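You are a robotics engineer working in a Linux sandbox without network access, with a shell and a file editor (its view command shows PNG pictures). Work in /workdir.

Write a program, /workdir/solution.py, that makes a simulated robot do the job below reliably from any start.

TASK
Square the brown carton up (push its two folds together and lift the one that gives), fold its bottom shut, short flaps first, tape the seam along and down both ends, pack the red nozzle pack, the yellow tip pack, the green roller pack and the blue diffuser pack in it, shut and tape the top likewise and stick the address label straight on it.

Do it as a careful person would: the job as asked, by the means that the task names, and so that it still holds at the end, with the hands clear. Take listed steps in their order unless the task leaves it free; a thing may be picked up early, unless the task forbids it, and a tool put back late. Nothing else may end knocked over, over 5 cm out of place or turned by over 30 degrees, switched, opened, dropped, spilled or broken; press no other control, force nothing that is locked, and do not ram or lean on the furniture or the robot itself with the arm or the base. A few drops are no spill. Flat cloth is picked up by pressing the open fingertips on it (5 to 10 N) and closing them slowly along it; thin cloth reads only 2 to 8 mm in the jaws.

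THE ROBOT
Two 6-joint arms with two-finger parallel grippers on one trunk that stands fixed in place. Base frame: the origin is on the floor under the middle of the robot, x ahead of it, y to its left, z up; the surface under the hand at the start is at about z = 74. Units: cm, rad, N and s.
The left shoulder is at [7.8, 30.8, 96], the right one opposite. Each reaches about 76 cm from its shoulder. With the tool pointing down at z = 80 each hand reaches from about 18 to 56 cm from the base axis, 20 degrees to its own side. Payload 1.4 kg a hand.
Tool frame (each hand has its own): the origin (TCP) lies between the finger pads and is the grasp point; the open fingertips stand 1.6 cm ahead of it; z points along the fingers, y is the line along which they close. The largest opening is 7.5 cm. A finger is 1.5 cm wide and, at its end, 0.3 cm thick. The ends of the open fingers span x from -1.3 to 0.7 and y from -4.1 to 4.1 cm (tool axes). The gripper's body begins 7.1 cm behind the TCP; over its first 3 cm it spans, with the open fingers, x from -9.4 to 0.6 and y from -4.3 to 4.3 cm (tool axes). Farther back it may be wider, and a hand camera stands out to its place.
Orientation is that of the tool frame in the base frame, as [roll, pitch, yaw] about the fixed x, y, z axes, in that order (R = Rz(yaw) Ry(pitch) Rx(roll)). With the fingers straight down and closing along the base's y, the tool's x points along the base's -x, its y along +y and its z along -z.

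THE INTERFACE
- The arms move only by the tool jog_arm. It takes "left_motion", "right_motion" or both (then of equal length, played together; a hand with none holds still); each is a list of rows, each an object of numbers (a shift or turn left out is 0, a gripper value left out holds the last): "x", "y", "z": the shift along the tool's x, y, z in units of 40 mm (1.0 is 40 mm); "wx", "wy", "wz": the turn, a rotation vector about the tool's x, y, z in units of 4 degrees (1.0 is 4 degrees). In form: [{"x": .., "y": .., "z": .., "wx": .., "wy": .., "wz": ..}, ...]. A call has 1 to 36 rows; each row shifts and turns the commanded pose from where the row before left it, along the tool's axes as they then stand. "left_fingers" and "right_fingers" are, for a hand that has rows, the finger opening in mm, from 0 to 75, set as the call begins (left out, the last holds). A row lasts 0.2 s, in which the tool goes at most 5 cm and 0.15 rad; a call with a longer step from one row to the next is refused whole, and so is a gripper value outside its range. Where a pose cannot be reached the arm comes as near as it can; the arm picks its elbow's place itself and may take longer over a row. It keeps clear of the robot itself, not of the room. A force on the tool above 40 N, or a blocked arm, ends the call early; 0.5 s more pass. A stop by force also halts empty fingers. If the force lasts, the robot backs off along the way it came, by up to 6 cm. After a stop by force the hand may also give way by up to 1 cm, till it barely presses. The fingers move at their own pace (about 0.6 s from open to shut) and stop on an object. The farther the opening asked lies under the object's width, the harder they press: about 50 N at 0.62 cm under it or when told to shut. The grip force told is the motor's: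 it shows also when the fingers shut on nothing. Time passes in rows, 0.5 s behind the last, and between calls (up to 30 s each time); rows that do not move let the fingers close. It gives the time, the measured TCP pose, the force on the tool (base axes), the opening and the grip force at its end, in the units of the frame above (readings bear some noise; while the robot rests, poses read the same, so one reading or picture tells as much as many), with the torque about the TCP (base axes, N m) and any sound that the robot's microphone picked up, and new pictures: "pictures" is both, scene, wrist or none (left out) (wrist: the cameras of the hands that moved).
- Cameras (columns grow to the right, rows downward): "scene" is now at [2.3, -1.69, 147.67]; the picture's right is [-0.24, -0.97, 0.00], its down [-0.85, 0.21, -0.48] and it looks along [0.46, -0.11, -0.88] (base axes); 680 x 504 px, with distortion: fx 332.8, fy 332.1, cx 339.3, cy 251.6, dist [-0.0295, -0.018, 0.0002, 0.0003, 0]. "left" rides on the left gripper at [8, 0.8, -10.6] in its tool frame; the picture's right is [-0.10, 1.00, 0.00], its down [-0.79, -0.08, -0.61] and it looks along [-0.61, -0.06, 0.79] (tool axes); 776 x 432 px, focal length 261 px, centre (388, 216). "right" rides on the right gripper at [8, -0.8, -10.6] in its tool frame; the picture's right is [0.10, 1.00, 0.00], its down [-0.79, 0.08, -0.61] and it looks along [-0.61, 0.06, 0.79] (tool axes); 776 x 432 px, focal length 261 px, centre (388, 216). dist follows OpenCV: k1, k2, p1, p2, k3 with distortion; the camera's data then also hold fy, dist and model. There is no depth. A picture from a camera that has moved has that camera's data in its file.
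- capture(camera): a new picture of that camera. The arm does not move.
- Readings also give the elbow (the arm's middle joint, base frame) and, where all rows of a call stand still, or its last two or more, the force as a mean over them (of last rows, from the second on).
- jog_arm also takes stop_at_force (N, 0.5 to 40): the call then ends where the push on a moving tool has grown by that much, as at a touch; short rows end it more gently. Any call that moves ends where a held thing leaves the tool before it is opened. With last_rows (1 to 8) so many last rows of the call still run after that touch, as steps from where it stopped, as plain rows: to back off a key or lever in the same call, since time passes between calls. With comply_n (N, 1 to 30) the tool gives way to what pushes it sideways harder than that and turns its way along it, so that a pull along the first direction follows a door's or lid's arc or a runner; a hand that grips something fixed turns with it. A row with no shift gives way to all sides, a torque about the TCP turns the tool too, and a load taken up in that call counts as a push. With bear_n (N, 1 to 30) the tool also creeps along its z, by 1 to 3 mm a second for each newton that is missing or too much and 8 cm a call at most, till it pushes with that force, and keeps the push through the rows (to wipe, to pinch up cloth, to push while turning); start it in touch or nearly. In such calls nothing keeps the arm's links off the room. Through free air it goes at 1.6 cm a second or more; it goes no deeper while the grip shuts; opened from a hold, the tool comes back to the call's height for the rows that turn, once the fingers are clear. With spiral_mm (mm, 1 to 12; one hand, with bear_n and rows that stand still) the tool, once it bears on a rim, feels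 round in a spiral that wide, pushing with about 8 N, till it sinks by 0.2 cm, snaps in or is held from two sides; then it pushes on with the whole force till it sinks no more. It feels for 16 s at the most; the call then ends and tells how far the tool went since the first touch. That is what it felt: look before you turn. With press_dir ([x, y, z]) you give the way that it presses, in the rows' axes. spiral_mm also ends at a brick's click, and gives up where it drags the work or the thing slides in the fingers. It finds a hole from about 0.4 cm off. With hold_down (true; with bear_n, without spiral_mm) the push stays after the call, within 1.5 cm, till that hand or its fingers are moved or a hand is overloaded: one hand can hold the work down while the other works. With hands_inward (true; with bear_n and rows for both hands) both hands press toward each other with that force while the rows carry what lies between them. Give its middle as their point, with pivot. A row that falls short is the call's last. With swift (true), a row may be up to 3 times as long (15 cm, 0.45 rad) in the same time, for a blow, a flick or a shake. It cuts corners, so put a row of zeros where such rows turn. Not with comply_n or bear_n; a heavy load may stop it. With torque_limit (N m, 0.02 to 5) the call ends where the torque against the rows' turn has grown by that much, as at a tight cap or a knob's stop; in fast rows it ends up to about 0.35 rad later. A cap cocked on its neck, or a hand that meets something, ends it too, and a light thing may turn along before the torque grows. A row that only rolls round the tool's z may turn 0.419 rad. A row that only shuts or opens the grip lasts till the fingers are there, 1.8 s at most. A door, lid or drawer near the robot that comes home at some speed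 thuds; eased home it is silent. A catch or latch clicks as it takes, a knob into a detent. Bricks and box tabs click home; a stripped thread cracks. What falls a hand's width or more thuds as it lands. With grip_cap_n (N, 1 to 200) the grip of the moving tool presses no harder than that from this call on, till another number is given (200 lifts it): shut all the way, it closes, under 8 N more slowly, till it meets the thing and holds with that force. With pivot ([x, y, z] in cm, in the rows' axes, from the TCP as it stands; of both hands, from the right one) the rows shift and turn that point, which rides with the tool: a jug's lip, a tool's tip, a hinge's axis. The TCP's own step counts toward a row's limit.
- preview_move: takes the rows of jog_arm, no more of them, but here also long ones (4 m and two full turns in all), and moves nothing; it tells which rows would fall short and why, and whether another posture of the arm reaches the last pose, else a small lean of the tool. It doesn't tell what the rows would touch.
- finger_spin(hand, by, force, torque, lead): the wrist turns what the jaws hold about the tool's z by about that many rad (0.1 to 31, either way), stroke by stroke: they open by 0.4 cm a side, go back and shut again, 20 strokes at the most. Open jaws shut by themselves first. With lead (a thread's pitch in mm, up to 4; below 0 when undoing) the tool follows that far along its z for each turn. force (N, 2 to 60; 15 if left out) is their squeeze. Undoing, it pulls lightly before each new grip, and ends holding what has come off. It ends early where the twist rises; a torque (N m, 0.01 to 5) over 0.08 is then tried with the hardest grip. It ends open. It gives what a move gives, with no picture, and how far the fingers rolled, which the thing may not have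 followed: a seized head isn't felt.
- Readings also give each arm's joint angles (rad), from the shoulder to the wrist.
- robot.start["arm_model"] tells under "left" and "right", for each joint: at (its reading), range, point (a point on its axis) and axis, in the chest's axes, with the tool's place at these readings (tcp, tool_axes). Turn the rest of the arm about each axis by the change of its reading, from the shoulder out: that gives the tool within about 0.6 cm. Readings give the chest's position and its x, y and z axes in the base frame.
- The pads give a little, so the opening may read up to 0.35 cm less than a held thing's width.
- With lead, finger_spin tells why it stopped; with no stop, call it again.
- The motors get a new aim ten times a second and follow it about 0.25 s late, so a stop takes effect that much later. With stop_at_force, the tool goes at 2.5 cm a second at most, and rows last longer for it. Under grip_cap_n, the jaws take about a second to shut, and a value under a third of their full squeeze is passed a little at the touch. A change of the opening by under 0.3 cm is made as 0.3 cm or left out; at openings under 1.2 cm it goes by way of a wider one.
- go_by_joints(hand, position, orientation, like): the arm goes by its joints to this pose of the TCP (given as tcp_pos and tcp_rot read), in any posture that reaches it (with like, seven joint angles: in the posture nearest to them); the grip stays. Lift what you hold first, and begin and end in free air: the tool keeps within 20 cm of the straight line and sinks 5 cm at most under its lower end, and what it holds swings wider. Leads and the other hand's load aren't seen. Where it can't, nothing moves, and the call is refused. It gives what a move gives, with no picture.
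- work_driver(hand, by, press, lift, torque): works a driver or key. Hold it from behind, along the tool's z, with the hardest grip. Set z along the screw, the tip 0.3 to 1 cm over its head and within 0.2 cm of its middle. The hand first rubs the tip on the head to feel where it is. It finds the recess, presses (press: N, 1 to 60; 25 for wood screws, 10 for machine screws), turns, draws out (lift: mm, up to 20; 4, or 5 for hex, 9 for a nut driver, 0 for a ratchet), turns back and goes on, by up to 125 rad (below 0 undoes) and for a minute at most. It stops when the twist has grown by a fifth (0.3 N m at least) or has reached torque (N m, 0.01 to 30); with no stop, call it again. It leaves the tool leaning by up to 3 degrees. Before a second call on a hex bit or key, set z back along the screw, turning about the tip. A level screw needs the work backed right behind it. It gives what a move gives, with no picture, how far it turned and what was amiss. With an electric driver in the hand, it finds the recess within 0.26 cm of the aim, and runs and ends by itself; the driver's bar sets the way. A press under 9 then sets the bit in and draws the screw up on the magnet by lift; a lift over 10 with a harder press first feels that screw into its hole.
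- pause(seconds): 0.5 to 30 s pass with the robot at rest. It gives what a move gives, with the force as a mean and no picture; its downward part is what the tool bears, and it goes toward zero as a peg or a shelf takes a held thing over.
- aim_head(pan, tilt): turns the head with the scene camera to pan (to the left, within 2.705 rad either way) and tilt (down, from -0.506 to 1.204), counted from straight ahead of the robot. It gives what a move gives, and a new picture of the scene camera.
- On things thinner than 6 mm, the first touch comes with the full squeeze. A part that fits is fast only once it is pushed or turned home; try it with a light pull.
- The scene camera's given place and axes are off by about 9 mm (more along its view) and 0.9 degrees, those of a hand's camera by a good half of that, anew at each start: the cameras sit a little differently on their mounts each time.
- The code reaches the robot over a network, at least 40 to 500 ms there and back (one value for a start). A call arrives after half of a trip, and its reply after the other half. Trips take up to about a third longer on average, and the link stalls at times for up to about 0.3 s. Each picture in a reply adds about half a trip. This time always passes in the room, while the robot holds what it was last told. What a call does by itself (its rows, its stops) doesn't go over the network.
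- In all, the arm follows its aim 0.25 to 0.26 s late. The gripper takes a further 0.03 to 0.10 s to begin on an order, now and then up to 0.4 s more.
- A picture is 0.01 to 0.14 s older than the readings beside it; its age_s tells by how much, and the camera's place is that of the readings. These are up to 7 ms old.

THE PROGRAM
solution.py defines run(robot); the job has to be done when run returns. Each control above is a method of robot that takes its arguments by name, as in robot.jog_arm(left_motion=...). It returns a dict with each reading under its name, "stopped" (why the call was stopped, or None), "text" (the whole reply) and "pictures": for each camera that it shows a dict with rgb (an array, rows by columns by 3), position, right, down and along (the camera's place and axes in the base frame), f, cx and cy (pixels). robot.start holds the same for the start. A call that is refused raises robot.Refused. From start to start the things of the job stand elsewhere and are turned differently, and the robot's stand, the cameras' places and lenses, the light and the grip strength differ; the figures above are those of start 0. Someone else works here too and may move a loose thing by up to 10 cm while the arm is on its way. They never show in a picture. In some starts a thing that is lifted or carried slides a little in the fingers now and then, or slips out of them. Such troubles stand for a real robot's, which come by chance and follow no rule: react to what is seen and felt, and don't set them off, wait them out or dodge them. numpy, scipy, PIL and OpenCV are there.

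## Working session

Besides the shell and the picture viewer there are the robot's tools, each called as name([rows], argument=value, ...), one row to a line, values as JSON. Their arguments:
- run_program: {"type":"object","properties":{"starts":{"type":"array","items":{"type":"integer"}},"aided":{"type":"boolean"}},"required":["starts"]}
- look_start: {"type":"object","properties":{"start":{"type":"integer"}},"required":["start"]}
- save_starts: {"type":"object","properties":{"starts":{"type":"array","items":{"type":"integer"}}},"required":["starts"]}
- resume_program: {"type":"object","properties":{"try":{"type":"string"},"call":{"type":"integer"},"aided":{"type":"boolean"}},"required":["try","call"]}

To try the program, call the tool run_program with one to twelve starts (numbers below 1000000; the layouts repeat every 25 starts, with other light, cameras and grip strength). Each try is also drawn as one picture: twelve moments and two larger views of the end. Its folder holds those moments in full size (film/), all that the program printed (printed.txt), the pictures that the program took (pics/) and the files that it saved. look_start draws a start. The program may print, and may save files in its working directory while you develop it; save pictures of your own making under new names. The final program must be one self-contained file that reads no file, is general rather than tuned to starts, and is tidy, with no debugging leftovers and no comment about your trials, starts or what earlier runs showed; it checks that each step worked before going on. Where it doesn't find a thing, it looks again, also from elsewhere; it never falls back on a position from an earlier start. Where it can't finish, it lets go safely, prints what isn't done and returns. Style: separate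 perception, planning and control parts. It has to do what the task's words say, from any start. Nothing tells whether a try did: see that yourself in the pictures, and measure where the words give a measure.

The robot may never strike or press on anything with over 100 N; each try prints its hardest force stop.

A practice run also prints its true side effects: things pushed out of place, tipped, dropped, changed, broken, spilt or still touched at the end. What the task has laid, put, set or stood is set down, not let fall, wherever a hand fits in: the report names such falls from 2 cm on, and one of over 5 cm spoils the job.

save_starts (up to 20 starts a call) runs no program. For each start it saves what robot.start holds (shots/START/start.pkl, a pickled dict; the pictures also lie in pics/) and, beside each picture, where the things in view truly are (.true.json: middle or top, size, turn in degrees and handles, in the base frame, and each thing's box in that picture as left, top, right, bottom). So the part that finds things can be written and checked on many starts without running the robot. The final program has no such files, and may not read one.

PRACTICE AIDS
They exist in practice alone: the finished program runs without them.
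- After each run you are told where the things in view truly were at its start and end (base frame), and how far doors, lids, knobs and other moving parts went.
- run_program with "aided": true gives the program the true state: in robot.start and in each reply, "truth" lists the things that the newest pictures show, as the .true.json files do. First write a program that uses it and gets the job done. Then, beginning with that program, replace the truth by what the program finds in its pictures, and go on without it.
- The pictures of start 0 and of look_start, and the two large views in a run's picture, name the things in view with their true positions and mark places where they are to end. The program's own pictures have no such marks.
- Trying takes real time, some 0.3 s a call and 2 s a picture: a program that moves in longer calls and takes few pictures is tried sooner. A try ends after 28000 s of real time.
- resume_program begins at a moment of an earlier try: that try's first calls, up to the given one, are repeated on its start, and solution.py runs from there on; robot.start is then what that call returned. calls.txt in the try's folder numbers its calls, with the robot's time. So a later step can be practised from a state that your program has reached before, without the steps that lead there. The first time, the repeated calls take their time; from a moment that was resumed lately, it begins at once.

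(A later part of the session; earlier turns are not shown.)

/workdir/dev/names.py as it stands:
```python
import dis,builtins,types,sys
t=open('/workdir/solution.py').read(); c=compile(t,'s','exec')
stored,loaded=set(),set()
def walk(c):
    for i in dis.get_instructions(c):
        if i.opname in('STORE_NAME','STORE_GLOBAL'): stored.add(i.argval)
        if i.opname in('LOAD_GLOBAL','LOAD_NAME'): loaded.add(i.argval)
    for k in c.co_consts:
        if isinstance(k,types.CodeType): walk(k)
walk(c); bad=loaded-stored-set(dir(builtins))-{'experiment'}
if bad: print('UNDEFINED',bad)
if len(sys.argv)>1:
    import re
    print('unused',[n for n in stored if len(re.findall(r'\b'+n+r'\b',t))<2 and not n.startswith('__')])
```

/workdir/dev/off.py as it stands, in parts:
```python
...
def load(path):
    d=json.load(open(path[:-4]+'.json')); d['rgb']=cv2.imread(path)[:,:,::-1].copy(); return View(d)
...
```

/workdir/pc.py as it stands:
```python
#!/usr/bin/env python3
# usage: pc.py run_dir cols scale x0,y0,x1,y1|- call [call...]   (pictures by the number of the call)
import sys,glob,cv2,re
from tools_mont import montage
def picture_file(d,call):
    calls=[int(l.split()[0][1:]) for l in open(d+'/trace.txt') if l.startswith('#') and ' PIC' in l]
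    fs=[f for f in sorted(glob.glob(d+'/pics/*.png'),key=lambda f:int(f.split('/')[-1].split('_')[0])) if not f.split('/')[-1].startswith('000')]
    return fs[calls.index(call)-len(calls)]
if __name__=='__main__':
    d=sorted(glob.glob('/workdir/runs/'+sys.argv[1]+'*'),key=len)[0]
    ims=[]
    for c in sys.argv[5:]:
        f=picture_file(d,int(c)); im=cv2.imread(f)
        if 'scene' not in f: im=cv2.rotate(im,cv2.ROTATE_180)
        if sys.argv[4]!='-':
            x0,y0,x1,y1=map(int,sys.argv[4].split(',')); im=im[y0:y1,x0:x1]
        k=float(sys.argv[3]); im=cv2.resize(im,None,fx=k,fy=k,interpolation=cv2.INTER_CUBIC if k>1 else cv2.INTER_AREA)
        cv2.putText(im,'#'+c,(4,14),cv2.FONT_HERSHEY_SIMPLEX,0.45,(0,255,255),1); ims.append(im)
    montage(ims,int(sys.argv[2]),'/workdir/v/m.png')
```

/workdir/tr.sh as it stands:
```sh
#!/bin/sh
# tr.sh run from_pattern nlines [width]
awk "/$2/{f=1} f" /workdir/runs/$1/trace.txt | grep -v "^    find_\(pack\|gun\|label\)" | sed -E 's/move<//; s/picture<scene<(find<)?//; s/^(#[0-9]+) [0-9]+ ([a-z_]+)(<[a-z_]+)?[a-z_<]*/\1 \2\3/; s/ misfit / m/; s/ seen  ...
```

```bash
cd /workdir; cat src/d_control.py; sed -n 644,672p src/e_job.py; ./tr.sh 102_start7 "STEP 7" 40 220 | grep -v "settle\|travel"
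```

```text
# =====================================================================================================================
# Control: moving the soft arms and the head, and the steps of the job.
# =====================================================================================================================

class Trouble(Exception):
    """A step did not work."""


def expect(condition, trouble):
    """Passes on what holds, and raises Trouble for what does not."""
    if not condition:
        raise Trouble(trouble)
    return condition


class Arms:
    """Keeps the commanded pose of both hands and turns tool poses into the robot's rows."""

    def __init__(self, robot):
        self.robot = robot
        self.reply = robot.start
        self.aim = {side: self.pose(side) for side in SIDES}
        self.load = {side: np.zeros((0, 4)) for side in SIDES}
        self.heard = ""

    def pose(self, side):
        turn = Rotation.from_euler("xyz", self.reply[side + "_tcp_rot"]).as_matrix()
        return Pose(np.array(self.reply[side + "_tcp_pos"], float), turn)

    def point(self, side, offset=TIP):
        return spot(self.pose(side), *offset)

    def opening(self, side):
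        return float(self.reply[side + "_finger_gap"])

    def hand(self, side):
        return np.vstack([hand_balls(side, round(self.opening(side), 1)), self.load[side]])

    def lagging(self, side, goal):
        """The command for a goal close by, given how far the hand lags behind its command here."""
        now, aim = self.pose(side), self.aim[side]
        return Pose(goal.p + aim.p - now.p, aim.R @ now.R.T @ goal.R)

    def send(self, paths, fingers, options):
        """One call of the robot. Returns whether the hands were sent all the way."""
        call = dict(options)
        ways = {side: [self.aim[side]] + path for side, path in paths.items()}
        for side, way in ways.items():
            steps = [np.r_[a.R.T @ (b.p - a.p), np.degrees(turn_of(a.R.T @ b.R))] / 4.0 for a, b in zip(way, way[1:])]
            call[side + "_motion"] = [dict(zip(("x", "y", "z", "wx", "wy", "wz"), map(float, step))) for step in steps]
        call.update({side + "_fingers": float(np.clip(10 * value, 0, 75)) for side, value in fingers.items()})
        try:
            self.reply = self.robot.jog_arm(**call)
        except self.robot.Refused as refusal:
            raise Trouble(f"a move was refused: {refusal}") from refusal
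        self.heard += str(self.reply.get("heard") or "")
        stopped, short = self.reply["stopped"], "out of reach" in self.reply["text"]
        for side, way in ways.items():
            self.aim[side] = self.anchor(side) if stopped or short else way[-1]
        expect(not stopped, f"a move was stopped: {stopped}")
        return not short

    def anchor(self, side):
        """Where a call has ended early, the robot's own aim is not known; a move by joints to where the hand stands sets it anew."""
        pose = within_reach(side, self.pose(side))
        with contextlib.suppress(self.robot.Refused):
            self.reply = self.robot.go_by_joints(hand=side, position=pose.p.tolist(), orientation=Rotation.from_matrix(pose.R).as_euler("xyz").tolist(),
                                                 like=np.insert(solve_joints(side, pose)[0], 2, 0.0).tolist())
        return pose

    def move(self, goals, step=1.0, turn=3.5, fingers=None, wait=0, **options):
        """Moves hands in step along straight lines through their goals, at most step cm and turn degrees a row."""
        goals = {side: goal if isinstance(goal, list) else [goal] for side, goal in goals.items()}
        at = {side: self.aim[side] for side in goals}
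        paths = {side: [] for side in goals}
        for k in range(max(map(len, goals.values()))):
            to = {side: within_reach(side, goal[min(k, len(goal) - 1)]) for side, goal in goals.items()}
            count = 1 + int(max(max(norm(to[s].p - at[s].p) / step, angle_between(at[s].R, to[s].R) / turn) for s in to))
            for side in to:
                paths[side] += [between(at[side], to[side], (i + 1) / count) for i in range(count)]
            at = to
        paths = {side: path + path[-1:] * wait for side, path in paths.items()}
        return all(self.send({side: path[first:first + 36] for side, path in paths.items()}, fingers or {}, options)
                   for first in range(0, max(map(len, paths.values())), 36))

    def grip(self, side, opening, force=200.0):
        self.move({side: self.aim[side]}, fingers={side: opening}, wait=3, grip_cap_n=force)

    def let_go(self, side, opening):
        self.load[side] = np.zeros((0, 4))
        self.grip(side, opening)

    def settle(self, goals, fingers=None, tolerance=0.3):
        """Takes out what the hands lag behind their goals, and sets the fingers meanwhile."""
        for _ in range(3):
            again = {}
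            for side, goal in goals.items():
                now, aim, goal = self.pose(side), self.aim[side], within_reach(side, goal)
                if norm(goal.p - now.p) > tolerance or side in (fingers or {}):
                    again[side] = Pose(aim.p + np.clip(goal.p - now.p, -1.5, 1.5), between(now, goal, 0.7).R @ now.R.T @ aim.R)
            if again:
                self.move(again, fingers=fingers, wait=1 if fingers else 0)
            fingers = None

    def travel(self, goals, blocks, keep=2.5, shut=True):
        """Brings hands to their goals by ways that keep clear of the blocks and of each other; empty hands shut."""
        goals = {side: goal for side, goal in goals.items() if not alike(goal, self.aim[side], 0.05, 0.2)}
        hands = {side: self.hand(side) for side in SIDES}
        ways = {}
        for order in itertools.permutations(goals):
            at, ways = dict(self.aim), {}
            for side in order:
                beside = arm_balls(other(side), at[other(side)], hands[other(side)])
                ways[side], at[side] = plan_travel(side, at[side], goals[side], hands[side], blocks, beside, keep), goals[side]
            if all(ways.values()):
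                break
        expect(all(ways.values()), "there is no free way for a hand")
        both = len(ways) == 2 and in_step(ways, hands)
        for part in [both] if both else [{side: way} for side, way in ways.items()]:
            fingers = {side: 0.0 for side in part if shut and not len(self.load[side]) and self.opening(side) > 0.2
                       and clearance(arm_balls(side, self.pose(side), hands[side]), blocks) > 0.5}
            expect(self.move(part, step=4.8, turn=8.2, fingers=fingers), "a hand fell short on its way")

    def pause(self, seconds):
        self.reply = self.robot.pause(seconds=seconds)


class Eyes:
    """Takes pictures and finds the things in them."""

    HEAD_POSES = ((0.0, 1.0), (-0.45, 0.95), (0.35, 1.0))

    def __init__(self, robot, arms):
        self.robot, self.arms = robot, arms
        self.mount, self.head = np.zeros(6), None

    def picture(self, head):
        if head == self.head:
            return self.robot.capture(camera="scene")["pictures"]["scene"]
        self.head = head
        return self.robot.aim_head(pan=head[0], tilt=head[1])["pictures"]["scene"]

    def calibrate(self):
        heads = ((-0.75, 1.1), (0.0, 1.2), (0.75, 1.1), (0.0, 0.65), self.HEAD_POSES[0])
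        self.mount = calibrate_head([self.picture(head) for head in heads][::-1])

    def scene(self, head=HEAD_POSES[0]):
        hiding = [arm_balls(side, self.arms.pose(side), hand_balls(side, round(self.arms.opening(side), 1))) for side in SIDES]
        return View(self.picture(head), self.mount, np.vstack(hiding))

    def hand(self, side):
        return View(self.robot.capture(camera=side)["pictures"][side])

    def find(self, finders):
        """The fits of those things that are found, each by its finder; for what is missed the head looks again, turned."""
        found = {}
        for head in self.HEAD_POSES:
            if len(found) < len(finders):
                view = self.scene(head)
                fits = {name: finder(view) for name, finder in finders.items() if name not in found}
                found.update({name: fit.values for name, fit in fits.items() if trusted(fit)})
        return found

    # --- Packing and labelling ---

    def pack(self, name):
        """Puts a pack in its slot and looks into the box for it; there it also looks for one that has slipped and is not on the table."""
        arms, bench = self.arms, self.bench
        self.shift_box(self.station, 2.5, 8.0)
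        if name in bench.packs:
            self.take_pack("left", name, expect(plan_pick(name, bench.packs[name], bench.blocks(name)), f"the {name} pack cannot be taken"))
        way = packing_way(bench.carton, SLOTS[name])
        arms.travel({"left": way[0]}, bench.blocks(), keep=1.5)
        if self.held:
            arms.settle({"left": way[0]})
            self.lower_pack(way)
        expect(shows_inside(self.eyes.hand("left"), name, bench.carton), f"the {name} pack is not seen in the box")
        bench.loose.remove(name)

    def lower_pack(self, way):
        arms = self.arms
        try:
            arms.move({"left": way[1:-1]}, step=1.3, turn=4.0)
            arms.move({"left": arms.lagging("left", shifted(way[-1], -UP * 0.4))}, step=0.8)
            expect(arms.pose("left").p[2] < way[-1].p[2] + 4.0, "the pack does not go down into the box")
            self.held = None
            arms.let_go("left", arms.opening("left") + 0.9)
        finally:
            arms.move({"left": [pose for pose in way[-2:0:-1] if pose.p[2] > arms.pose("left").p[2]] + way[:1]}, step=1.7, turn=5.0)

    def stick_label(self):
=== STEP 7 packing the red pack at call 234
--- attempt pack at call 234
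#237 hand<see_pack_below PIC
#238 take_pack<pack L[66.2 17.3 76.6] F[-3 0 1] g7.5
#239 grip<take_pack L[66.1 17.3 76.1] F[-2 1 0] g5.4
#240 take_pack<pack L[65.5 17.5 79.7] F[0 1 -2] g5.4 | red=[62.4 17.7 79.1],0,t2
#245 lower_pack<pack L[38.4 -5.9 80.1] F[6 -4 -2] g5.4 | red=[38.5 -2.6 80.4],-93,t22
#246 lower_pack<pack L[38.6 -6. 77. ] F[-4 3 -1] g5.4 | red=[38.7 -2.7 77.5],-93,t21
#247 grip<let_go L[38.6 -6. 77. ] F[1 -1 0] g6.3 | red=[38.7 -2.6 76.1],-94,t3
#248 lower_pack<pack L[40.8 -9.8 95.3] F[-4 4 -2] g6.3
#249 hand<pack PIC
    shows_inside red False
TROUBLE the red pack is not sin the box @ pack < attempt
#250 free_hands L[40.7 -9.8 94.8] F[0 0 0] g6.3 R[19.9 -49.7 98.3] F[1 0 1]
#251 grip<free_hands L[40.7 -9.8 94.8] F[0 1 0] g7.3
#253 see_things PIC
#254 see_things PIC
#255 see_things PIC
#256 see_things PIC
#257 see_carton PIC
    find_carton  [39.8 -4.   2.4  0.4 -0.   1.4 -0.8] m0.01 s0.97
#259 hand<pack PIC
    shows_inside red False
TROUBLE the red pack is not sin the box @ pack < attempt
#260 free_hands L[39.7 -9.8 96.1] F[1 -2 0] R[19.9 -49.7 98.3] F[-1 1 -3]
#262 see_things PIC
#263 see_things PIC
#264 see_things PIC
#265 see_things PIC
#266 see_carton PIC
    find_carton  [39.8 -4.   2.4  0.2  0.2  1.1 -0.7] m0.01 s0.97
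```

```bash
cd /workdir; cat > dev/flaps.py <<'E'
import pickle,sys,numpy as np
run,a,b=sys.argv[1],int(sys.argv[2]),int(sys.argv[3])
def short(name):
    if "flap" in name: w=name.split(); return w[-3][0]+w[-2][0].upper() if w[-1]=="flap" else name
    return name
for n,name,chain,x,aim in pickle.load(open(f"runs/{run}/log.pkl","rb")):
    if a<=n<=b and x.get("truth"):
        s=""
        for t in x["truth"]:
            if "now" in t and "carton" in t["name"]: s+=" %s=%.1f"%(t["name"].replace("brown carton's ","").replace("brown carton","").replace(" flap","").replace("bottom","B").replace("top","T").replace(" ","")[:9],t["now"])
        print(n,chain.split("<")[0][:8],s)
E
python3 dev/flaps.py 102_start2 114 122; python3 dev/flaps.py 102_start0 101 105; python3 dev/flaps.py 102_start12 97 101; python3 dev/flaps.py 102_start7 110 117
```

```text
114 picture  backB=-5.2 frontB=1.1 backwall=92.1 leftB=93.2 rightB=87.2 leftwall=87.9 backT=-0.2 frontT=0.6 leftT=-0.0
115 move  backB=29.2 frontB=24.2 backwall=92.5 leftB=93.2 rightB=88.2 leftwall=87.5 backT=0.5 frontT=0.2 leftT=-0.0
116 move  backB=28.3 frontB=45.3 backwall=92.6 leftB=93.2 rightB=88.2 leftwall=87.4 backT=-2.7 frontT=3.9 leftT=-0.0
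117 move  frontB=67.3 backB=28.3 backwall=92.6 leftB=93.2 rightB=88.2 leftwall=87.4 backT=-3.3 frontT=9.2 leftT=-0.0
118 move  frontB=90.4 backB=31.9 backwall=92.6 leftB=93.2 rightB=90.6 leftwall=87.4 frontT=15.1 backT=-4.5 leftT=-0.0
119 move  frontB=90.4 backB=37.3 backwall=92.6 leftB=93.2 rightB=90.6 leftwall=87.4 frontT=15.1 backT=-4.5 leftT=-0.0
120 move  frontB=90.4 backB=56.2 backwall=92.6 leftB=93.2 rightB=90.6 leftwall=87.4 frontT=15.1 backT=-4.4 leftT=-0.0
121 move  frontB=90.4 backB=57.5 backwall=92.6 leftB=93.2 rightB=90.6 leftwall=87.4 frontT=14.9 backT=-4.3 leftT=-0.0
122 move  frontB=90.4 backB=57.7 backwall=92.6 leftB=93.2 rightB=90.6 leftwall=87.4 frontT=14.8 backT=-4.2 leftT=-0.0
101 picture  backB=-5.9 frontB=-1.4 backwall=89.6 leftB=88.2 rightB=91.5 leftwall=90.4 backT=0.6 frontT=0.4 leftT=0.0
102 move  backB=29.7 frontB=24.6 leftB=88.2 backwall=92.6 rightB=91.5 leftwall=87.4 backT=0.5 frontT=0.4 leftT=0.0
103 move  frontB=23.2 backB=58.8 leftB=88.2 backwall=92.6 rightB=91.5 leftwall=87.4 frontT=-1.1 backT=3.5 leftT=0.0
104 move  frontB=12.2 backB=84.3 leftB=89.3 rightB=91.4 backwall=92.6 leftwall=87.4 frontT=-1.3 backT=2.3 leftT=0.0
105 move  leftB=90.0 frontB=15.1 backB=90.3 rightB=91.4 leftwall=87.4 backwall=92.6 frontT=-2.2 leftT=0.0 backT=3.9
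97 picture  frontB=-0.3 backB=-1.3 backwall=88.9 leftB=80.4 rightB=90.0 leftwall=91.1 frontT=0.7 backT=0.7 rightT=0.0
98 move  frontB=19.8 backB=16.7 rightB=89.9 leftB=80.8 backwall=89.8 leftwall=90.1 frontT=0.7 backT=0.6 rightT=0.0
99 move  frontB=21.6 backB=18.2 rightB=89.9 leftB=81.4 backwall=89.8 leftwall=90.1 frontT=0.7 backT=0.6 rightT=0.0
100 move  frontB=24.3 backB=20.8 rightB=89.9 leftB=82.3 backwall=89.8 leftwall=90.1 frontT=0.4 backT=0.9 rightT=0.0
101 move  frontB=25.2 backB=28.3 rightB=89.9 leftB=83.5 backwall=90.3 leftwall=89.7 frontT=-0.3 backT=1.4 rightT=0.0
110 picture  backB=-3.6 frontB=0.6 backwall=91.8 leftB=85.0 rightB=88.5 leftwall=88.2 backT=-0.1 frontT=0.2 leftT=0.7
111 move  backB=30.8 frontB=25.0 leftB=85.8 backwall=91.2 rightB=88.5 leftwall=88.8 backT=1.9 frontT=-0.2 leftT=0.7 rightT=-0.0
112 move  backB=54.1 frontB=45.1 leftB=87.0 backwall=90.6 rightB=88.5 leftwall=89.4 backT=1.8 frontT=-0.1 leftT=0.7 rightT=-0.0
113 move  backB=77.5 frontB=64.1 leftB=88.8 backwall=90.6 rightB=89.0 leftwall=89.4 backT=1.8 frontT=-0.1 leftT=0.7 rightT=-0.0
114 move  backB=90.3 frontB=87.5 leftB=90.0 backwall=90.6 rightB=90.0 leftwall=89.4 backT=1.7 frontT=-0.0 leftT=0.7 rightT=-0.0
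115 move  backB=90.3 frontB=90.3 leftB=90.0 backwall=90.6 rightB=90.0 leftwall=89.4 backT=1.4 frontT=0.3 leftT=0.7 rightT=-0.0
116 pause  backB=90.3 frontB=90.3 leftB=90.0 backwall=90.6 rightB=90.0 leftwall=89.4 backT=1.4 frontT=0.3 leftT=0.7 rightT=-0.0
117 move  backB=52.9 frontB=52.7 backwall=90.7 leftB=87.6 rightB=88.6 leftwall=89.3 backT=0.8 frontT=0.8 leftT=0.7 rightT=-0.0
```

```bash
cd /workdir; sed -n 28,118p src/e_job.py; grep -n "^def \|^class " src/b_perception.py | tr '\n' ' '
```

```text
class Job:
    """The steps of the job. Each starts from what is seen, checks its outcome and may be tried again."""

    def __init__(self, robot):
        self.arms = Arms(robot)
        self.eyes = Eyes(robot, self.arms)
        self.bench = Bench()
        self.station = self.gun_home = self.gun_rest = self.held = None
        self.squeeze = LIGHT_SQUEEZE

    # --- Looking, and getting over trouble ---

    def park(self, *sides):
        self.arms.travel({side: PARKED[side] for side in sides or SIDES}, self.bench.blocks())

    def look_round(self):
        self.park()
        self.eyes.calibrate()
        bench, view = self.bench, self.eyes.scene()
        bench.table = find_table(view)
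        bench.leaflet = [solid for solid in [find_leaflet(view, bench.table)] if solid]
        self.see_things()
        expect(len(bench.packs) == len(PACKS), "not all packs are found")
        found = self.eyes.find({"carton": lambda view: find_flat_carton(view, bench.table)})
        bench.carton = on_table(*expect(found, "the flat carton is not found")["carton"])
        self.gun_home = bench.gun

    def see_things(self):
        """Finds the gun, the label and the loose packs; what the carton hides keeps its place. The hands are parked."""
        bench = self.bench
        found = self.eyes.find({"gun": lambda view: find_gun(view, bench.table), "label": lambda view: find_label(view, bench.table)})
        bench.gun = on_table(*found["gun"]) if "gun" in found else expect(bench.gun, "the tape gun is not found")
        bench.label = on_table(*found["label"]) if "label" in found else expect(bench.label, "the label is not found")
        taken = gun_blocks(bench.gun) + ([bench.solid()] if bench.form is not FLAT else [])
        bench.packs.update(self.eyes.find({name: functools.partial(find_pack, name=name, table=bench.table, taken=taken) for name in bench.loose}))

    def see_carton(self, form=None, near=None):
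        """Finds the carton in a form. Returns the further values of that form."""
        bench = self.bench
        bench.form, bench.carton = form or bench.form, near or bench.carton
        found = self.eyes.find({"carton": lambda view: find_carton(view, bench.table, bench.form, bench.carton)})
        values = expect(found, "the carton is not seen as it should be")["carton"]
        bench.carton = on_table(*values[:3])
        return values[3:]

    def approach(self, goals, fingers=None):
        """Brings the hands up to the carton, and makes sure that it has stayed where it was."""
        before = self.bench.carton
        expect(min(reach_margin(side, goal) for side, goal in goals.items()) > -0.05, "the carton is out of reach")
        self.arms.travel(goals, self.bench.blocks(), keep=2.0)
        self.arms.settle(goals, fingers)
        self.see_carton()
        expect(alike(before, self.bench.carton, 1.5, 6.0), "the carton has moved")
        self.bench.carton = before

    def free_hands(self, tries=3):
        """Takes the pressure off, sets down what is held and parks the hands."""
        arms = self.arms
        try:
            if self.gun_rest and arms.opening("right") < 1.5 or self.held and arms.opening(self.held[0]) < 2.0:
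                self.gun_rest = self.held = None
                arms.load = {side: np.zeros((0, 4)) for side in SIDES}
            arms.move({"left": arms.pose("left"), "right": carrying(arms.pose("right")) if self.gun_rest else arms.pose("right")})
            for side in SIDES:
                if not len(arms.load[side]) and 0.6 < arms.opening(side) < 6.5:
                    arms.grip(side, arms.opening(side) + 1.0)
            if self.gun_rest:
                self.park("left")
                self.put_gun()
            if self.held:
                self.put_pack(self.held[-1])
            self.park()
        except Trouble:
            if tries == 1:
                raise
            self.free_hands(tries - 1)

    def attempt(self, step, *arguments, tries=4):
        """Runs a step; after trouble the hands come away and everything is looked at afresh for another try."""
        for left in range(tries, 0, -1):
            try:
                return step(*arguments)
            except Trouble:
                if left == 1:
                    raise
            self.free_hands()
            self.see_things()
            self.see_carton()

    # --- Loose things on the table ---

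15:class View: 98:def fit_outline(view, evidence, shape, guesses, steps, margin=4.0): 134:def calibrate_head(pictures): 164:def find_table(view): 176:def find_leaflet(view, table): 195:def cylinder(middle, radius, half): 200:def flat_shape(values): 204:def tube_shape(values): 211:def lying_shape(values): 215:def standing_shape(top): 228:def pack_shape(size): 232:def label_shape(values): 237:def gun_shape(values): 243:def search(view, evidence, shape, middles, yaws, more=(), more_steps=()): 255:def card_middles(view, table): 260:def find_flat_carton(view, table): 276:def filled_in(mask): 284:def pack_evidence(view, name): 294:def find_pack(view, name, table, taken=()): 305:def shows_inside(view, name, box): 310:def find_gun(view, table): 315:def label_evidence(view): 320:def find_label(view, table): 334:def tube_form(lean): 340:def standing_form(top, folded=0): 346:def shut_form(top): 350:def trusted(fit): 354:def find_carton(view, table, form, near): 371:def find_pack_below(view, name, near): 379:def find_roller(view, gun): 392:def find_roller_end(view, box, place): 402:def top_face(view, solid): 412:def taped_share(view, box, top): 426:def find_stuck_label(view, box): 436:class Bench: 
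```

```bash
cd /workdir; awk '/^Form = /,/^def find_flat_carton/' src/b_perception.py | head -120; awk '/^def shows_inside/,/^$/' src/b_perception.py
```

```text
Form = namedtuple("Form", "shape more solid firm", defaults=[8.8])
FLAT = Form(flat_shape, (), flat_block)
LYING = Form(lying_shape, (), lambda frame: block_on(frame, (BOTTOM_UP, 2 * HALF_LENGTH, 2 * HALF_WIDTH)))


def tube_form(lean):
    over = -SHORT_WALL * cos(lean)
    size = 2 * HALF_TUBE, 2 * HALF_LENGTH + abs(over), 0.7 + SHORT_WALL * sin(lean)
    return Form(tube_shape, (lean,), lambda frame: block_on(frame, size, y=over / 2))


def standing_form(top, folded=0):
    """The standing box with so many of its upper flaps folded."""
    angles = tuple(flap.rest * (number < folded) for number, flap in enumerate(FLAPS))
    return Form(standing_shape(top), angles, lambda frame: box_block(frame, top + FLAP * cos(min(angles))), top / 2 + 3.2)


def shut_form(top):
    return Form(standing_shape(top), (), lambda frame: box_block(frame, top), top / 2 + 3.2)


def trusted(fit):
    return fit.misfit < 0.14 and fit.seen > 0.45


def find_carton(view, table, form, near):
    """The carton in a form, where it is expected or else anywhere."""
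    card = cv2.morphologyEx((view.coloured("card") > 0.5).astype(np.uint8), cv2.MORPH_CLOSE, np.ones((3, 3)))
    holes = np.zeros(card.shape, np.uint8)
    cv2.drawContours(holes, cv2.findContours(card, cv2.RETR_EXTERNAL, cv2.CHAIN_APPROX_SIMPLE)[0], -1, 1, -1)
    evidence = np.maximum(view.evidence("card"), 2.0 * cv2.erode(holes, np.ones((3, 3))) - 1).astype(np.float32)
    evidence[cv2.dilate(view.coloured("tape").astype(np.float32), np.ones((3, 3))) > 0.9] = 0.0
    steps, yaw = (10.0,) * len(form.more), yaw_of(near.R)
    leans = [(lean,) for lean in (45.0, 65.0, 90.0) if form.shape is tube_shape]
    fit = fit_outline(view, evidence, form.shape, [(*near.p[:2], yaw, *more) for more in (form.more, *leans)], (1.0, 1.0, 4.0, *steps))
    if trusted(fit):
        return fit
    if form is FLAT:
        return find_flat_carton(view, table)
    return search(view, evidence, form.shape, card_middles(view, table), yaw + np.arange(-80, 90, 10), form.more, steps)


def find_pack_below(view, name, near):
    """A pack as a hand's camera sees it, between the dark fingers."""
    evidence, _ = pack_evidence(view, name)
    evidence = np.where(view.tones[2] < -1.0, np.maximum(evidence, 0), evidence)
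    guesses = [(near.p[0] + x, near.p[1] + y, yaw_of(near.R)) for x in (-1.5, 0, 1.5) for y in (-1.5, 0, 1.5)]
    return fit_outline(view, evidence, pack_shape(near.size), guesses, (0.7, 0.7, 5.0), 2.0)


def find_roller(view, gun):
    """The gun in the hand, near a pose; the first two values tell how far its roller is off along x and y."""
    strip = np.vstack([cylinder(GUN_ROLLER, ROLLER_RADIUS, TAPE_WIDTH / 2), [(7.5, -2.2, z) for z in (-2.4, 2.4)]])
    parts = strip, cylinder(GUN_ROLL, ROLL_RADIUS, TAPE_WIDTH / 2), corners(GUN_HANDLE)

    def shape(values):
        turned = rot_x(values[2]) @ rot_y(values[3]) @ gun.R
        return [spot(gun, *GUN_ROLLER) + vec(*values[:2], 0) + (part - GUN_ROLLER) @ turned.T for part in parts]

    guesses = [(x, y, 0, 0) for x in (-2, 0, 2) for y in (-2, 0, 2)]
    return fit_outline(view, view.evidence("gun"), shape, guesses, (0.8, 0.8, 3.0, 3.0), 1.5)


def find_roller_end(view, box, place):
    """The roller on the box's top, near a place in the box's frame, by its black end; the values tell how far it is off."""
    disc = cylinder(np.zeros(3), 0.7, 0.0)[:18:2] @ rot_y(90).T
    offsets = np.array([(x, y, 0.0) for x in np.arange(-2.5, 2.55, 0.1) for y in np.arange(-1.6, 1.7, 0.2)])
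    on, *beyond = (view.sample(view.tones[2], box.p + (place + offsets[:, None] + disc - AHEAD * out) @ box.R.T).mean(axis=1)
                   for out in (2.7, 3.8, 4.4, 5.0))
    contrast = np.min(beyond, axis=0) - on - 0.05 * np.linalg.norm(offsets, axis=1)
    return Fit(offsets[contrast.argmax()], 0.0, contrast.max())


def top_face(view, solid):
    """What the top of a box shows: its "open" inside, a "taped" seam or "plain" card."""
    _, strength, light = view.tones
    lines = np.array([[solid.centre + solid.R @ (solid.half * (x, y, 1)) for y in np.linspace(-0.7, 0.7, 15)] for x in np.linspace(-0.7, 0.7, 15)])
    if np.median(view.sample(light, lines)) < -0.25:
        return "open"
    strips = np.median(view.sample(strength, lines), axis=1)
    return "taped" if np.sort(strips[3:-3])[-3] > 1.3 * np.median(strips) else "plain"


def taped_share(view, box, top):
    """How much of the seam shows tape on both of its sides, and how far (cm) the tape runs down the end that faces the robot."""
    _, strength, _ = view.tones

    def stronger(points, beside):
        return view.sample(strength, np.array(points)) > 1.3 * np.median(view.sample(strength, np.array(beside)))

    along = np.arange(-10.5, 10.6, 0.5)
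    seam = stronger([[spot(box, x, y, top) for y in along] for x in (-0.8, 0.8)], [[spot(box, x, y, top) for y in along] for x in (-6, 6)])
    down = np.arange(0.5, 7.1, 0.5)
    end = stronger([[spot(box, 0, HALF_LENGTH, top - z) for z in down]], [[spot(box, x, HALF_LENGTH, top - z) for z in down] for x in (-5.5, 5.5)])
    return seam.all(axis=0).mean(), 0.5 * end.sum()


def find_stuck_label(view, box):
    """The label on the box's top; the values are its place and yaw."""
    def shape(values):
        return [label_shape(values)[0] + UP * (UPRIGHT - FEEDER_HEIGHT)]

    white = cv2.morphologyEx(view.coloured("white"), cv2.MORPH_CLOSE, np.ones((5, 5)))
    guesses = [(*spot(box, x, y, 0)[:2], yaw_of(box.R) - 90 + turn) for x in (-2, 0, 2) for y in (-3, 0, 3) for turn in (-20, 0, 20)]
    return fit_outline(view, (2 * white - 1).astype(np.float32), shape, guesses, (0.7, 0.7, 4.0), 2.0)


class Bench:
    """Where the things were last seen. Packs that are not yet in the box are loose; those on the table have a place."""

    def __init__(self):
        self.table = self.label = self.gun = self.carton = None
        self.form, self.leaflet, self.packs, self.loose = FLAT, [], {}, list(PACKS)

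    def solid(self):
        return self.form.solid(self.carton)

    def fixtures(self):
        return [*self.leaflet, feeder_block(self.label)]

def shows_inside(view, name, box):
    """Whether a pack shows on the floor of the open box."""
    return any(within(box_block(box, 0), p, -1.0) for p in view.patches(pack_evidence(view, name)[1], TABLE + 3.0, 5, 140))
```

```bash
cd /workdir; ./pc.py 102_start7 2 0.9 - 249 259; sed -n 15,97p src/b_perception.py; sed -n 276,304p src/b_perception.py
```

```text
class View:
    """A picture with the camera that took it. Balls that cover the robot mark where things may be hidden."""

    def __init__(self, picture, mount=np.zeros(6), hiding=()):
        axes = Rotation.from_matrix(np.column_stack([picture["right"], picture["down"], picture["along"]])).as_matrix()
        self.rgb = np.asarray(picture["rgb"])
        self.position = np.array(picture["position"], float) + axes @ mount[:3]
        self.R = axes @ turned_by(mount[3:])
        self.K = np.array([[picture["f"], 0, picture["cx"]], [0, picture.get("fy", picture["f"]), picture["cy"]], [0, 0, 1.0]])
        self.distortion = np.array(picture.get("dist", np.zeros(5)), float)
        self.hidden = np.zeros(self.rgb.shape[:2], np.uint8)
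        for ball in hiding:
            depth = (ball[:3] - self.position) @ self.R[:, 2]
            if depth > 3.0:
                radius = self.K[0, 0] * (ball[3] + 1.5) * norm(ball[:3] - self.position) / depth ** 2
                cv2.circle(self.hidden, tuple(np.clip(self.project(ball[:3]), -9999, 9999).astype(int).tolist()), int(radius), 1, -1)

    def project(self, points):
        local = (np.asarray(points, float) - self.position) @ self.R
        x, y = (local[..., k] / np.maximum(local[..., 2], 0.1) for k in (0, 1))
        k1, k2, p1, p2, k3 = self.distortion
        r2 = np.minimum(x * x + y * y, 2.5)
        gain = 1 + r2 * (k1 + r2 * (k2 + r2 * k3))
        bent = np.stack([x * gain + 2 * p1 * x * y + p2 * (r2 + 2 * x * x), y * gain + 2 * p2 * x * y + p1 * (r2 + 2 * y * y)], -1)
        return bent * np.diag(self.K)[:2] + self.K[:2, 2]

    def rays(self, pixels):
        pixels = np.asarray(pixels, float)
        flat = cv2.undistortPoints(pixels.reshape(-1, 1, 2), self.K, self.distortion).reshape(-1, 2)
        return (np.column_stack([flat, np.ones(len(flat))]) @ self.R.T).reshape(pixels.shape[:-1] + (3,))

    def at_height(self, pixels, z):
        rays = self.rays(pixels)
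        return self.position + rays * ((z - self.position[2]) / np.minimum(rays[..., 2], -1e-3))[..., None]

    def sample(self, image, points):
        """An image's values where these points are seen; zero outside the picture."""
        pixels = self.project(points).astype(np.float32).reshape(-1, points.shape[-2], 2)
        values = cv2.remap(image.astype(np.float32), pixels[..., 0], pixels[..., 1], cv2.INTER_LINEAR)
        return values.reshape(points.shape[:-1] + image.shape[2:])

    def from_above(self, image, z):
        return self.sample(image, np.dstack([TOP_VIEW, np.full(TOP_VIEW.shape[:2], z)]))

    def tones(self):
        """Hue, strength of colour and lightness of every pixel, as compared with the bare table."""
        logs = np.log(cv2.GaussianBlur(self.rgb.astype(np.float32), (0, 0), 0.6) + 4.0)
        rows, columns = np.mgrid[0:logs.shape[0]:6, 0:logs.shape[1]:6]
        x, y, _ = self.at_height(np.dstack([columns, rows]), TABLE).transpose(2, 0, 1)
        near = logs[rows, columns]
        grey = np.ptp(near, axis=2) < 0.3
        table = near[grey & (x > 35) & (x < 78) & (y > -55) & (y < 45)]
        table = table if len(table) > 100 else near[grey]
        table = table[table[:, 1] > np.percentile(table[:, 1], 75) - 0.45]
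        red, green, blue = (logs - np.median(table, axis=0)).transpose(2, 0, 1)
        return np.degrees(np.arctan2(blue - green, red - green)), np.hypot(blue - green, red - green), green

    def coloured(self, colour):
        """How surely (0 to 1) each pixel is of a colour."""
        hue, strength, light = self.tones
        if colour == "white":
            return np.clip((light - 0.1) / 0.2, 0, 1) * (strength < 0.35)
        low, high, least = COLOURS[colour]
        return np.clip((strength / least - 0.6) / 0.8, 0, 1) * ((hue > low) & (hue < high) & (light > -1.8))

    def evidence(self, *colours):
        """For each pixel: up to 1 where it has one of the colours, down to -1 where it shows something else."""
        evidence = 2 * np.max([self.coloured(colour) for colour in colours], axis=0) - 1
        return np.where(self.hidden, np.maximum(evidence, 0), evidence).astype(np.float32)

    def patches(self, mask, z, least, most):
        """Middles of the patches of a mask that cover between least and most square cm at a height, largest first."""
        count, names, stats, middles = cv2.connectedComponentsWithStats(mask.astype(np.uint8))
        found = []
        for k in range(1, count):
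            p, right, below = self.at_height(middles[k] + vec(0, 0, 1, 0, 0, 1).reshape(3, 2), z)
            area = stats[k, cv2.CC_STAT_AREA] * norm(np.cross(right - p, below - p))
            if least < area < most:
                found.append((area, p))
        return [p for _, p in sorted(found, key=lambda patch: -patch[0])]


def filled_in(mask):
    """A mask with each of its patches made convex."""
    filled = np.zeros(mask.shape, np.uint8)
    for contour in cv2.findContours(mask.astype(np.uint8), cv2.RETR_EXTERNAL, cv2.CHAIN_APPROX_SIMPLE)[0]:
        cv2.fillConvexPoly(filled, cv2.convexHull(contour), 1)
    return filled


def pack_evidence(view, name):
    """A pack's colour and the white print that borders on it, as evidence and as a mask."""
    colour, white = view.coloured(name) > 0.5, view.coloured("white") > 0.5
    _, prints, stats, _ = cv2.connectedComponentsWithStats(white.astype(np.uint8))
    beside = np.unique(prints[white & (cv2.dilate(colour.astype(np.uint8), np.ones((5, 5))) > 0)])
    white = np.isin(prints, beside[stats[beside, cv2.CC_STAT_AREA] < 2 * colour.sum()])
    filled = filled_in(cv2.morphologyEx((colour | white).astype(np.uint8), cv2.MORPH_CLOSE, np.ones((3, 3))))
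    return np.maximum(view.evidence(name), 2.0 * (white | cv2.erode(filled, np.ones((3, 3)))) - 1).astype(np.float32), filled


def find_pack(view, name, table, taken=()):
    """A pack on the table, flat or tipped over, outside the blocks that other things take; the fit's values are a Pack."""
    evidence, filled = pack_evidence(view, name)
    middles = [p for p in view.patches(filled, TABLE + 2.0, 8, 140) if within(table, p) and clearance(np.r_[p, 0][None], taken) > 0]
    length, width, height = PACKS[name]
    fits = {size: search(view, evidence, pack_shape(size), middles[:3], range(0, 180, 12))
            for size in ((length, width, height), (length, height, width), (width, height, length))}
    size = min(fits, key=lambda size: fits[size].misfit + 0.05 * (size != PACKS[name]))
    return fits[size]._replace(values=Pack(*on_table(*fits[size].values), size)) if middles else fits[size]
```

View /workdir/v/m.png

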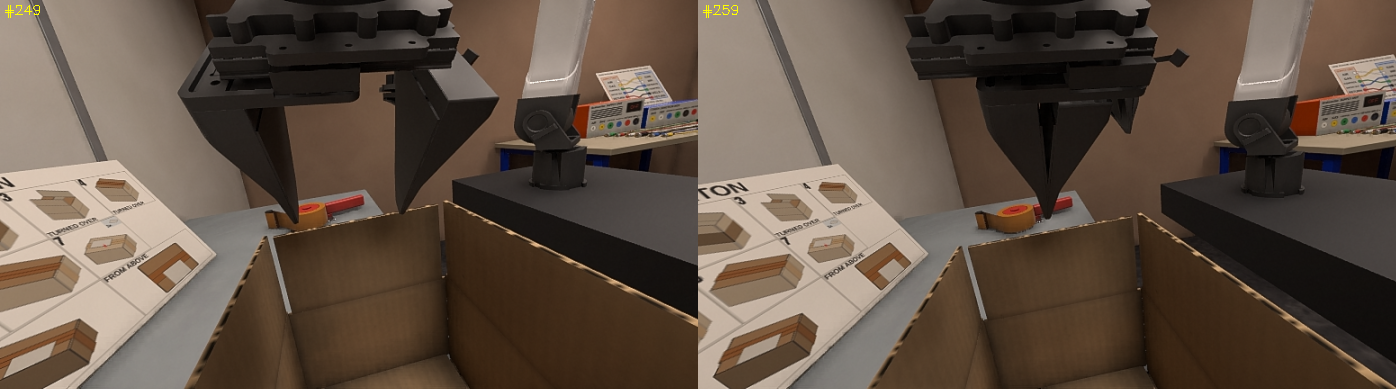

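```bash
cd /workdir; ./pc.py 102_start0 3 2.2 250,150,470,370 101 109 115; cp v/m.png v/a.png; ./pc.py 102_start7 3 2.2 250,150,470,370 102 110 118; cp v/m.png v/b.png; python3 -c "
from PIL import Image
a,b=Image.open('v/a.png'),Image.open('v/b.png'); m=Image.new('RGB',(a.width,a.height+b.height)); m.paste(a,(0,0)); m.paste(b,(0,a.height)); m.save('v/m.png')"; sed -n 215,227p src/b_perception.py; sed -n 98,133p src/b_perception.py
```

```text
def standing_shape(top):
    """The carton with its upper flaps shutting at top; after its place come these flaps' angles."""
    def shape(values):
        frame = on_table(*values[:3])
        parts = [corners(box_block(frame, top - 0.3 * (len(values) > 3)))]
        for flap, angle in zip(FLAPS, np.minimum(values[3:], 90)):
            root = flap.out * flap.half + UP * (top + flap.rise)
            edge = root + FLAP * (UP * cos(angle) - flap.out * sin(angle))
            parts.append(np.array([spot(frame, *(point + np.cross(UP, flap.out) * end)) for point in (root, edge) for end in (-flap.reach, flap.reach)]))
        return parts
    return shape


def fit_outline(view, evidence, shape, guesses, steps, margin=4.0):
    """Fits the values of a shape (values -> convex sets of points) so that its outline holds most of the evidence."""
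    steps = np.asarray(steps, float)
    points = np.vstack([part for guess in guesses for part in shape(guess)])
    pixels = view.project(points)
    border = margin * view.K[0, 0] / norm(points.mean(axis=0) - view.position)
    low = np.maximum(pixels.min(axis=0) - border, 0).astype(int)
    high = np.minimum(pixels.max(axis=0) + border, evidence.shape[::-1]).astype(int)
    if (high - low).min() < 8:
        return Fit(np.array(guesses[0], float), 1.0, 0.0)
    zoom = 360.0 / (high - low).max()
    field = cv2.resize(evidence[low[1]:high[1], low[0]:high[0]], None, fx=zoom, fy=zoom, interpolation=cv2.INTER_LINEAR)

    def outline(values):
        mask = np.zeros(field.shape, np.uint8)
        for part in shape(values):
            hull = cv2.convexHull(((view.project(part) - low + 0.5) * zoom - 0.5).astype(np.float32))
            cv2.fillConvexPoly(mask, np.round(np.clip(hull, -9999, 9999) * 16).astype(np.int32), 1, cv2.LINE_8, 4)
        return mask

    def held(values):
        return cv2.sumElems(cv2.copyTo(field, outline(values)))[0]

    first = np.array(max(guesses, key=held), float)
    size = max(outline(first).sum(), 1)
    best = np.zeros(len(steps))
    for reach in (1.0, -0.5, 0.25):
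        simplex = best + np.vstack([0 * best, reach * np.eye(len(steps))])
        best = optimize.minimize(lambda u: 2e-4 * u @ u - held(first + u * steps) / size, best, method="Nelder-Mead",
                                 options={"initial_simplex": simplex, "xatol": 0.03, "fatol": 1e-3, "maxfev": 70 * len(steps)}).x
    mask = outline(first + best * steps)
    inside, around = field[mask > 0], field[(cv2.distanceTransform(1 - mask, cv2.DIST_L2, 3) < 0.5 * zoom * border) & (mask == 0)]
    size = max(len(inside), 1)
    return Fit(first + best * steps, ((inside < -0.5).sum() + (around > 0.5).sum()) / size, (inside > 0.5).sum() / size)
```

View /workdir/v/m.png

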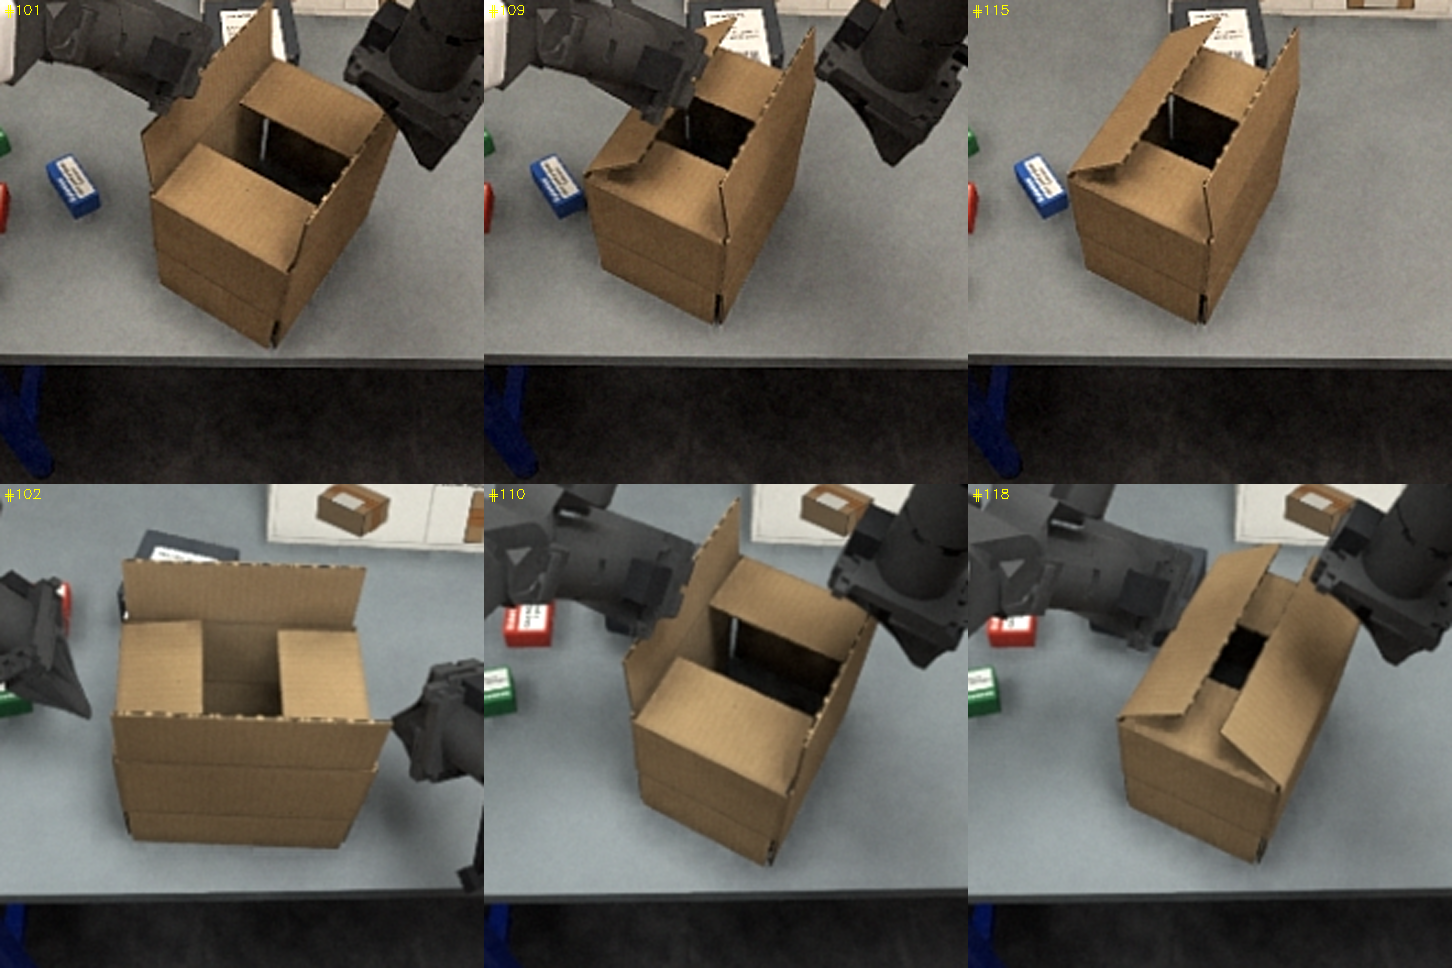

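```bash
cd /workdir; cat dev/lib2.py; cat pc.py | head -30; sed -n 90,175p dev/wrap.py; cat mkdev.py
```

```text
from lib import *
from pc import picture_file
def _full(x):
    if not isinstance(x, tuple): return x
    if x[0] == "@form": return globals()[x[1][0]](*x[1][1]) if len(x[1]) > 1 else globals()[x[1][0]]
    if x[0] == "@nt": return globals()[x[1]](*[_full(v) for v in x[2]])
    if x[0] == "@np": return np.array(x[1], float).reshape(x[2])
    if x[0] == "@dict": return {k: _full(v) for k, v in x[1].items()}
    return {"@list": list, "@tuple": tuple}[x[0]](_full(v) for v in x[1])
def rundir(run): return sorted(glob.glob(f'/workdir/runs/{run}*'),key=len)[0]
def mount(run):
    S=pickle.load(open(rundir(run)+'/states.pkl','rb')); return _full(list(S.values())[-1][2][1]['eyes'][1]['mount'])
def poses(x): return {s:Pose(vec(*x[s+'_tcp_pos']),Rotation.from_euler('xyz',x[s+'_tcp_rot']).as_matrix()) for s in SIDES}
def shots(run,match=''):
    d=rundir(run); L=pickle.load(open(d+'/log.pkl','rb')); T={}; last=None; m=mount(run)
    for n,name,ch,x,aim in L:
        for t in x.get('truth') or []: T[t['name']]=t
        if 'right_tcp_pos' in x: last=x
        if name in('capture','aim_head') and 'hand<' not in ch and match in ch and last:
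            P=poses(last); yield n,ch,View(pic(picture_file(d,n)),m,np.vstack([arm_balls(s,P[s],hand_balls(s,round(last[s+'_finger_gap'],1))) for s in SIDES])),last,dict(T)
def guns(x,T):
    p,R=poses(x)['right']; Rg=R@GUN_GRASP.R.T; read=Pose(p-Rg@GUN_GRASP.p,Rg); g=T['red tape gun']; c=vec(*g['centre'])
    u,v=unit(Rg@vec(-9.35,-1.75,0)),unit(vec(*g['handles'][0])-c); return read,Pose(c,turned_by(np.cross(u,v))@Rg)
def true_box(T):
    C=T['brown carton']; yaw=C['yaw']+90
    if abs(wrap(yaw))>110: yaw+=180
    return Pose(vec(*C['centre'][:2],74)+rot_z(yaw)@vec(7.85,0,0),rot_z(yaw))
#!/usr/bin/env python3
# usage: pc.py run_dir cols scale x0,y0,x1,y1|- call [call...]   (pictures by the number of the call)
import sys,glob,cv2,re
from tools_mont import montage
def picture_file(d,call):
    calls=[int(l.split()[0][1:]) for l in open(d+'/trace.txt') if l.startswith('#') and ' PIC' in l]
    fs=[f for f in sorted(glob.glob(d+'/pics/*.png'),key=lambda f:int(f.split('/')[-1].split('_')[0])) if not f.split('/')[-1].startswith('000')]
    return fs[calls.index(call)-len(calls)]
if __name__=='__main__':
    d=sorted(glob.glob('/workdir/runs/'+sys.argv[1]+'*'),key=len)[0]
    ims=[]
    for c in sys.argv[5:]:
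        f=picture_file(d,int(c)); im=cv2.imread(f)
        if 'scene' not in f: im=cv2.rotate(im,cv2.ROTATE_180)
        if sys.argv[4]!='-':
            x0,y0,x1,y1=map(int,sys.argv[4].split(',')); im=im[y0:y1,x0:x1]
        k=float(sys.argv[3]); im=cv2.resize(im,None,fx=k,fy=k,interpolation=cv2.INTER_CUBIC if k>1 else cv2.INTER_AREA)
        cv2.putText(im,'#'+c,(4,14),cv2.FONT_HERSHEY_SIMPLEX,0.45,(0,255,255),1); ims.append(im)
    montage(ims,int(sys.argv[2]),'/workdir/v/m.png')
    if x[0] == "@np": return np.array(x[1], float).reshape(x[2])
    if x[0] == "@dict": return {k: _full(v) for k, v in x[1].items()}
    return {"@list": list, "@tuple": tuple}[x[0]](_full(v) for v in x[1])
def _state(job):
    skip = ("arms", "eyes", "bench", "robot", "reply")
    return _plain({k: {a: b for a, b in vars(o).items() if a not in skip and not callable(b)} for k, o in (("job", job), ("arms", job.arms), ("eyes", job.eyes), ("bench", job.bench))})
def run(robot):
    proxy = Proxy(robot); job = Job(proxy); proxy.arms = job.arms
    steps, first, states = job.steps(), 0, {}
    if RESUME:
        first, proxy.n, state, reply = pickle.loads(base64.b64decode(RESUME))
        for k, o in (("job", job), ("arms", job.arms), ("eyes", job.eyes), ("bench", job.bench)): vars(o).update(_full(state)[k])
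        job.arms.reply = reply
    result = "DONE"
    def keep(key, number):
        states[key] = (number, proxy.n, _state(job), {k: v for k, v in job.arms.reply.items() if k not in ("pictures", "truth")})
        pickle.dump(states, open("states.pkl", "wb"))
    attempt = job.attempt
    def _attempt(step, *a, **k):
        keep("c%d" % proxy.n, -1); note("--- attempt", step.__name__, "at call", proxy.n); return attempt(step, *a, **k)
    job.attempt = _attempt; steps = job.steps(); job.keep = lambda: (keep("c%d" % proxy.n, -1), note("--- kept at call", proxy.n))
    if "experiment" in globals(): steps, first = [("experiment", lambda: experiment(job, proxy))], 0
    try:
        for number, (name, step) in list(enumerate(steps))[first:]:
            note("=== STEP", number, name, "at call", proxy.n)
            keep(number, number)
            if STOP_AFTER is not None and number > STOP_AFTER: result = "HALTED before " + name; break
            try: step()
            except Trouble as trouble:
                result = "FAILED %s: %s" % (name, trouble)
                with contextlib.suppress(Trouble): job.free_hands()
                break
            if name.startswith('finding'):
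                b = job.bench
                note("    table", corners(b.table)[:, 0].min(), corners(b.table)[:, 1].max(), "leaflet", [l.centre for l in b.leaflet], "mount", job.eyes.mount * vec(10, 10, 10, 1000, 1000, 1000))
    except Exception:
        note(traceback.format_exc()); result = "CRASH " + traceback.format_exc().splitlines()[-1]
    note(result); _trace.close()
    pickle.dump(proxy.log, open("log.pkl", "wb"))
    troubles = [l.strip()[8:] for l in open("trace.txt") if l.startswith("TROUBLE")]
    print(result, "| %.0f s, %d calls, %d pics |" % (proxy.t, proxy.n, proxy.pics), troubles)
#!/usr/bin/env python3
# mkdev.py [stop_after] [run step|cNN|nNN] [extras]
import sys,glob,pickle,base64,subprocess
subprocess.run(['sh','/workdir/mk.sh','dev/wrap.py']+sys.argv[4:])
t=open('/workdir/solution.py').read()
if len(sys.argv)>1 and sys.argv[1]!='-': t=t.replace('STOP_AFTER = None','STOP_AFTER = '+sys.argv[1])
if len(sys.argv)>3 and sys.argv[2]!='-':
    d=glob.glob(f'/workdir/runs/{sys.argv[2]}*')[0]; S=pickle.load(open(d+'/states.pkl','rb')); key=sys.argv[3]
    if key[0]=='n':
        n=int(key[1:]); L={e[0]:e for e in pickle.load(open(d+'/log.pkl','rb'))}
        s=list(max((s for s in S.values() if s[1]<=n),key=lambda s:s[1])); s[1]=n
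        k=max(k for k in L if k<=n and 'left_tcp_pos' in L[k][3]); s[3]={a:b for a,b in L[k][3].items() if a!='truth'}
        aim=L[min(n+1,max(L))][4]
        s[2][1]['arms'][1]['aim']=('@dict',{h:('@nt','Pose',[('@np',v.tolist(),v.shape) for v in a]) for h,a in aim.items()})
        s[2][1]['eyes'][1]['head']=None
    else: s=S[int(key) if key.isdigit() else key]
    t=t.replace('RESUME = None','RESUME = '+repr(base64.b64encode(pickle.dumps(tuple(s),2)).decode())); print('resume',d,'call',s[1])
open('/workdir/solution.py','w').write(t); compile(t,'solution.py','exec')
subprocess.run(['python3','/workdir/dev/names.py'])
```

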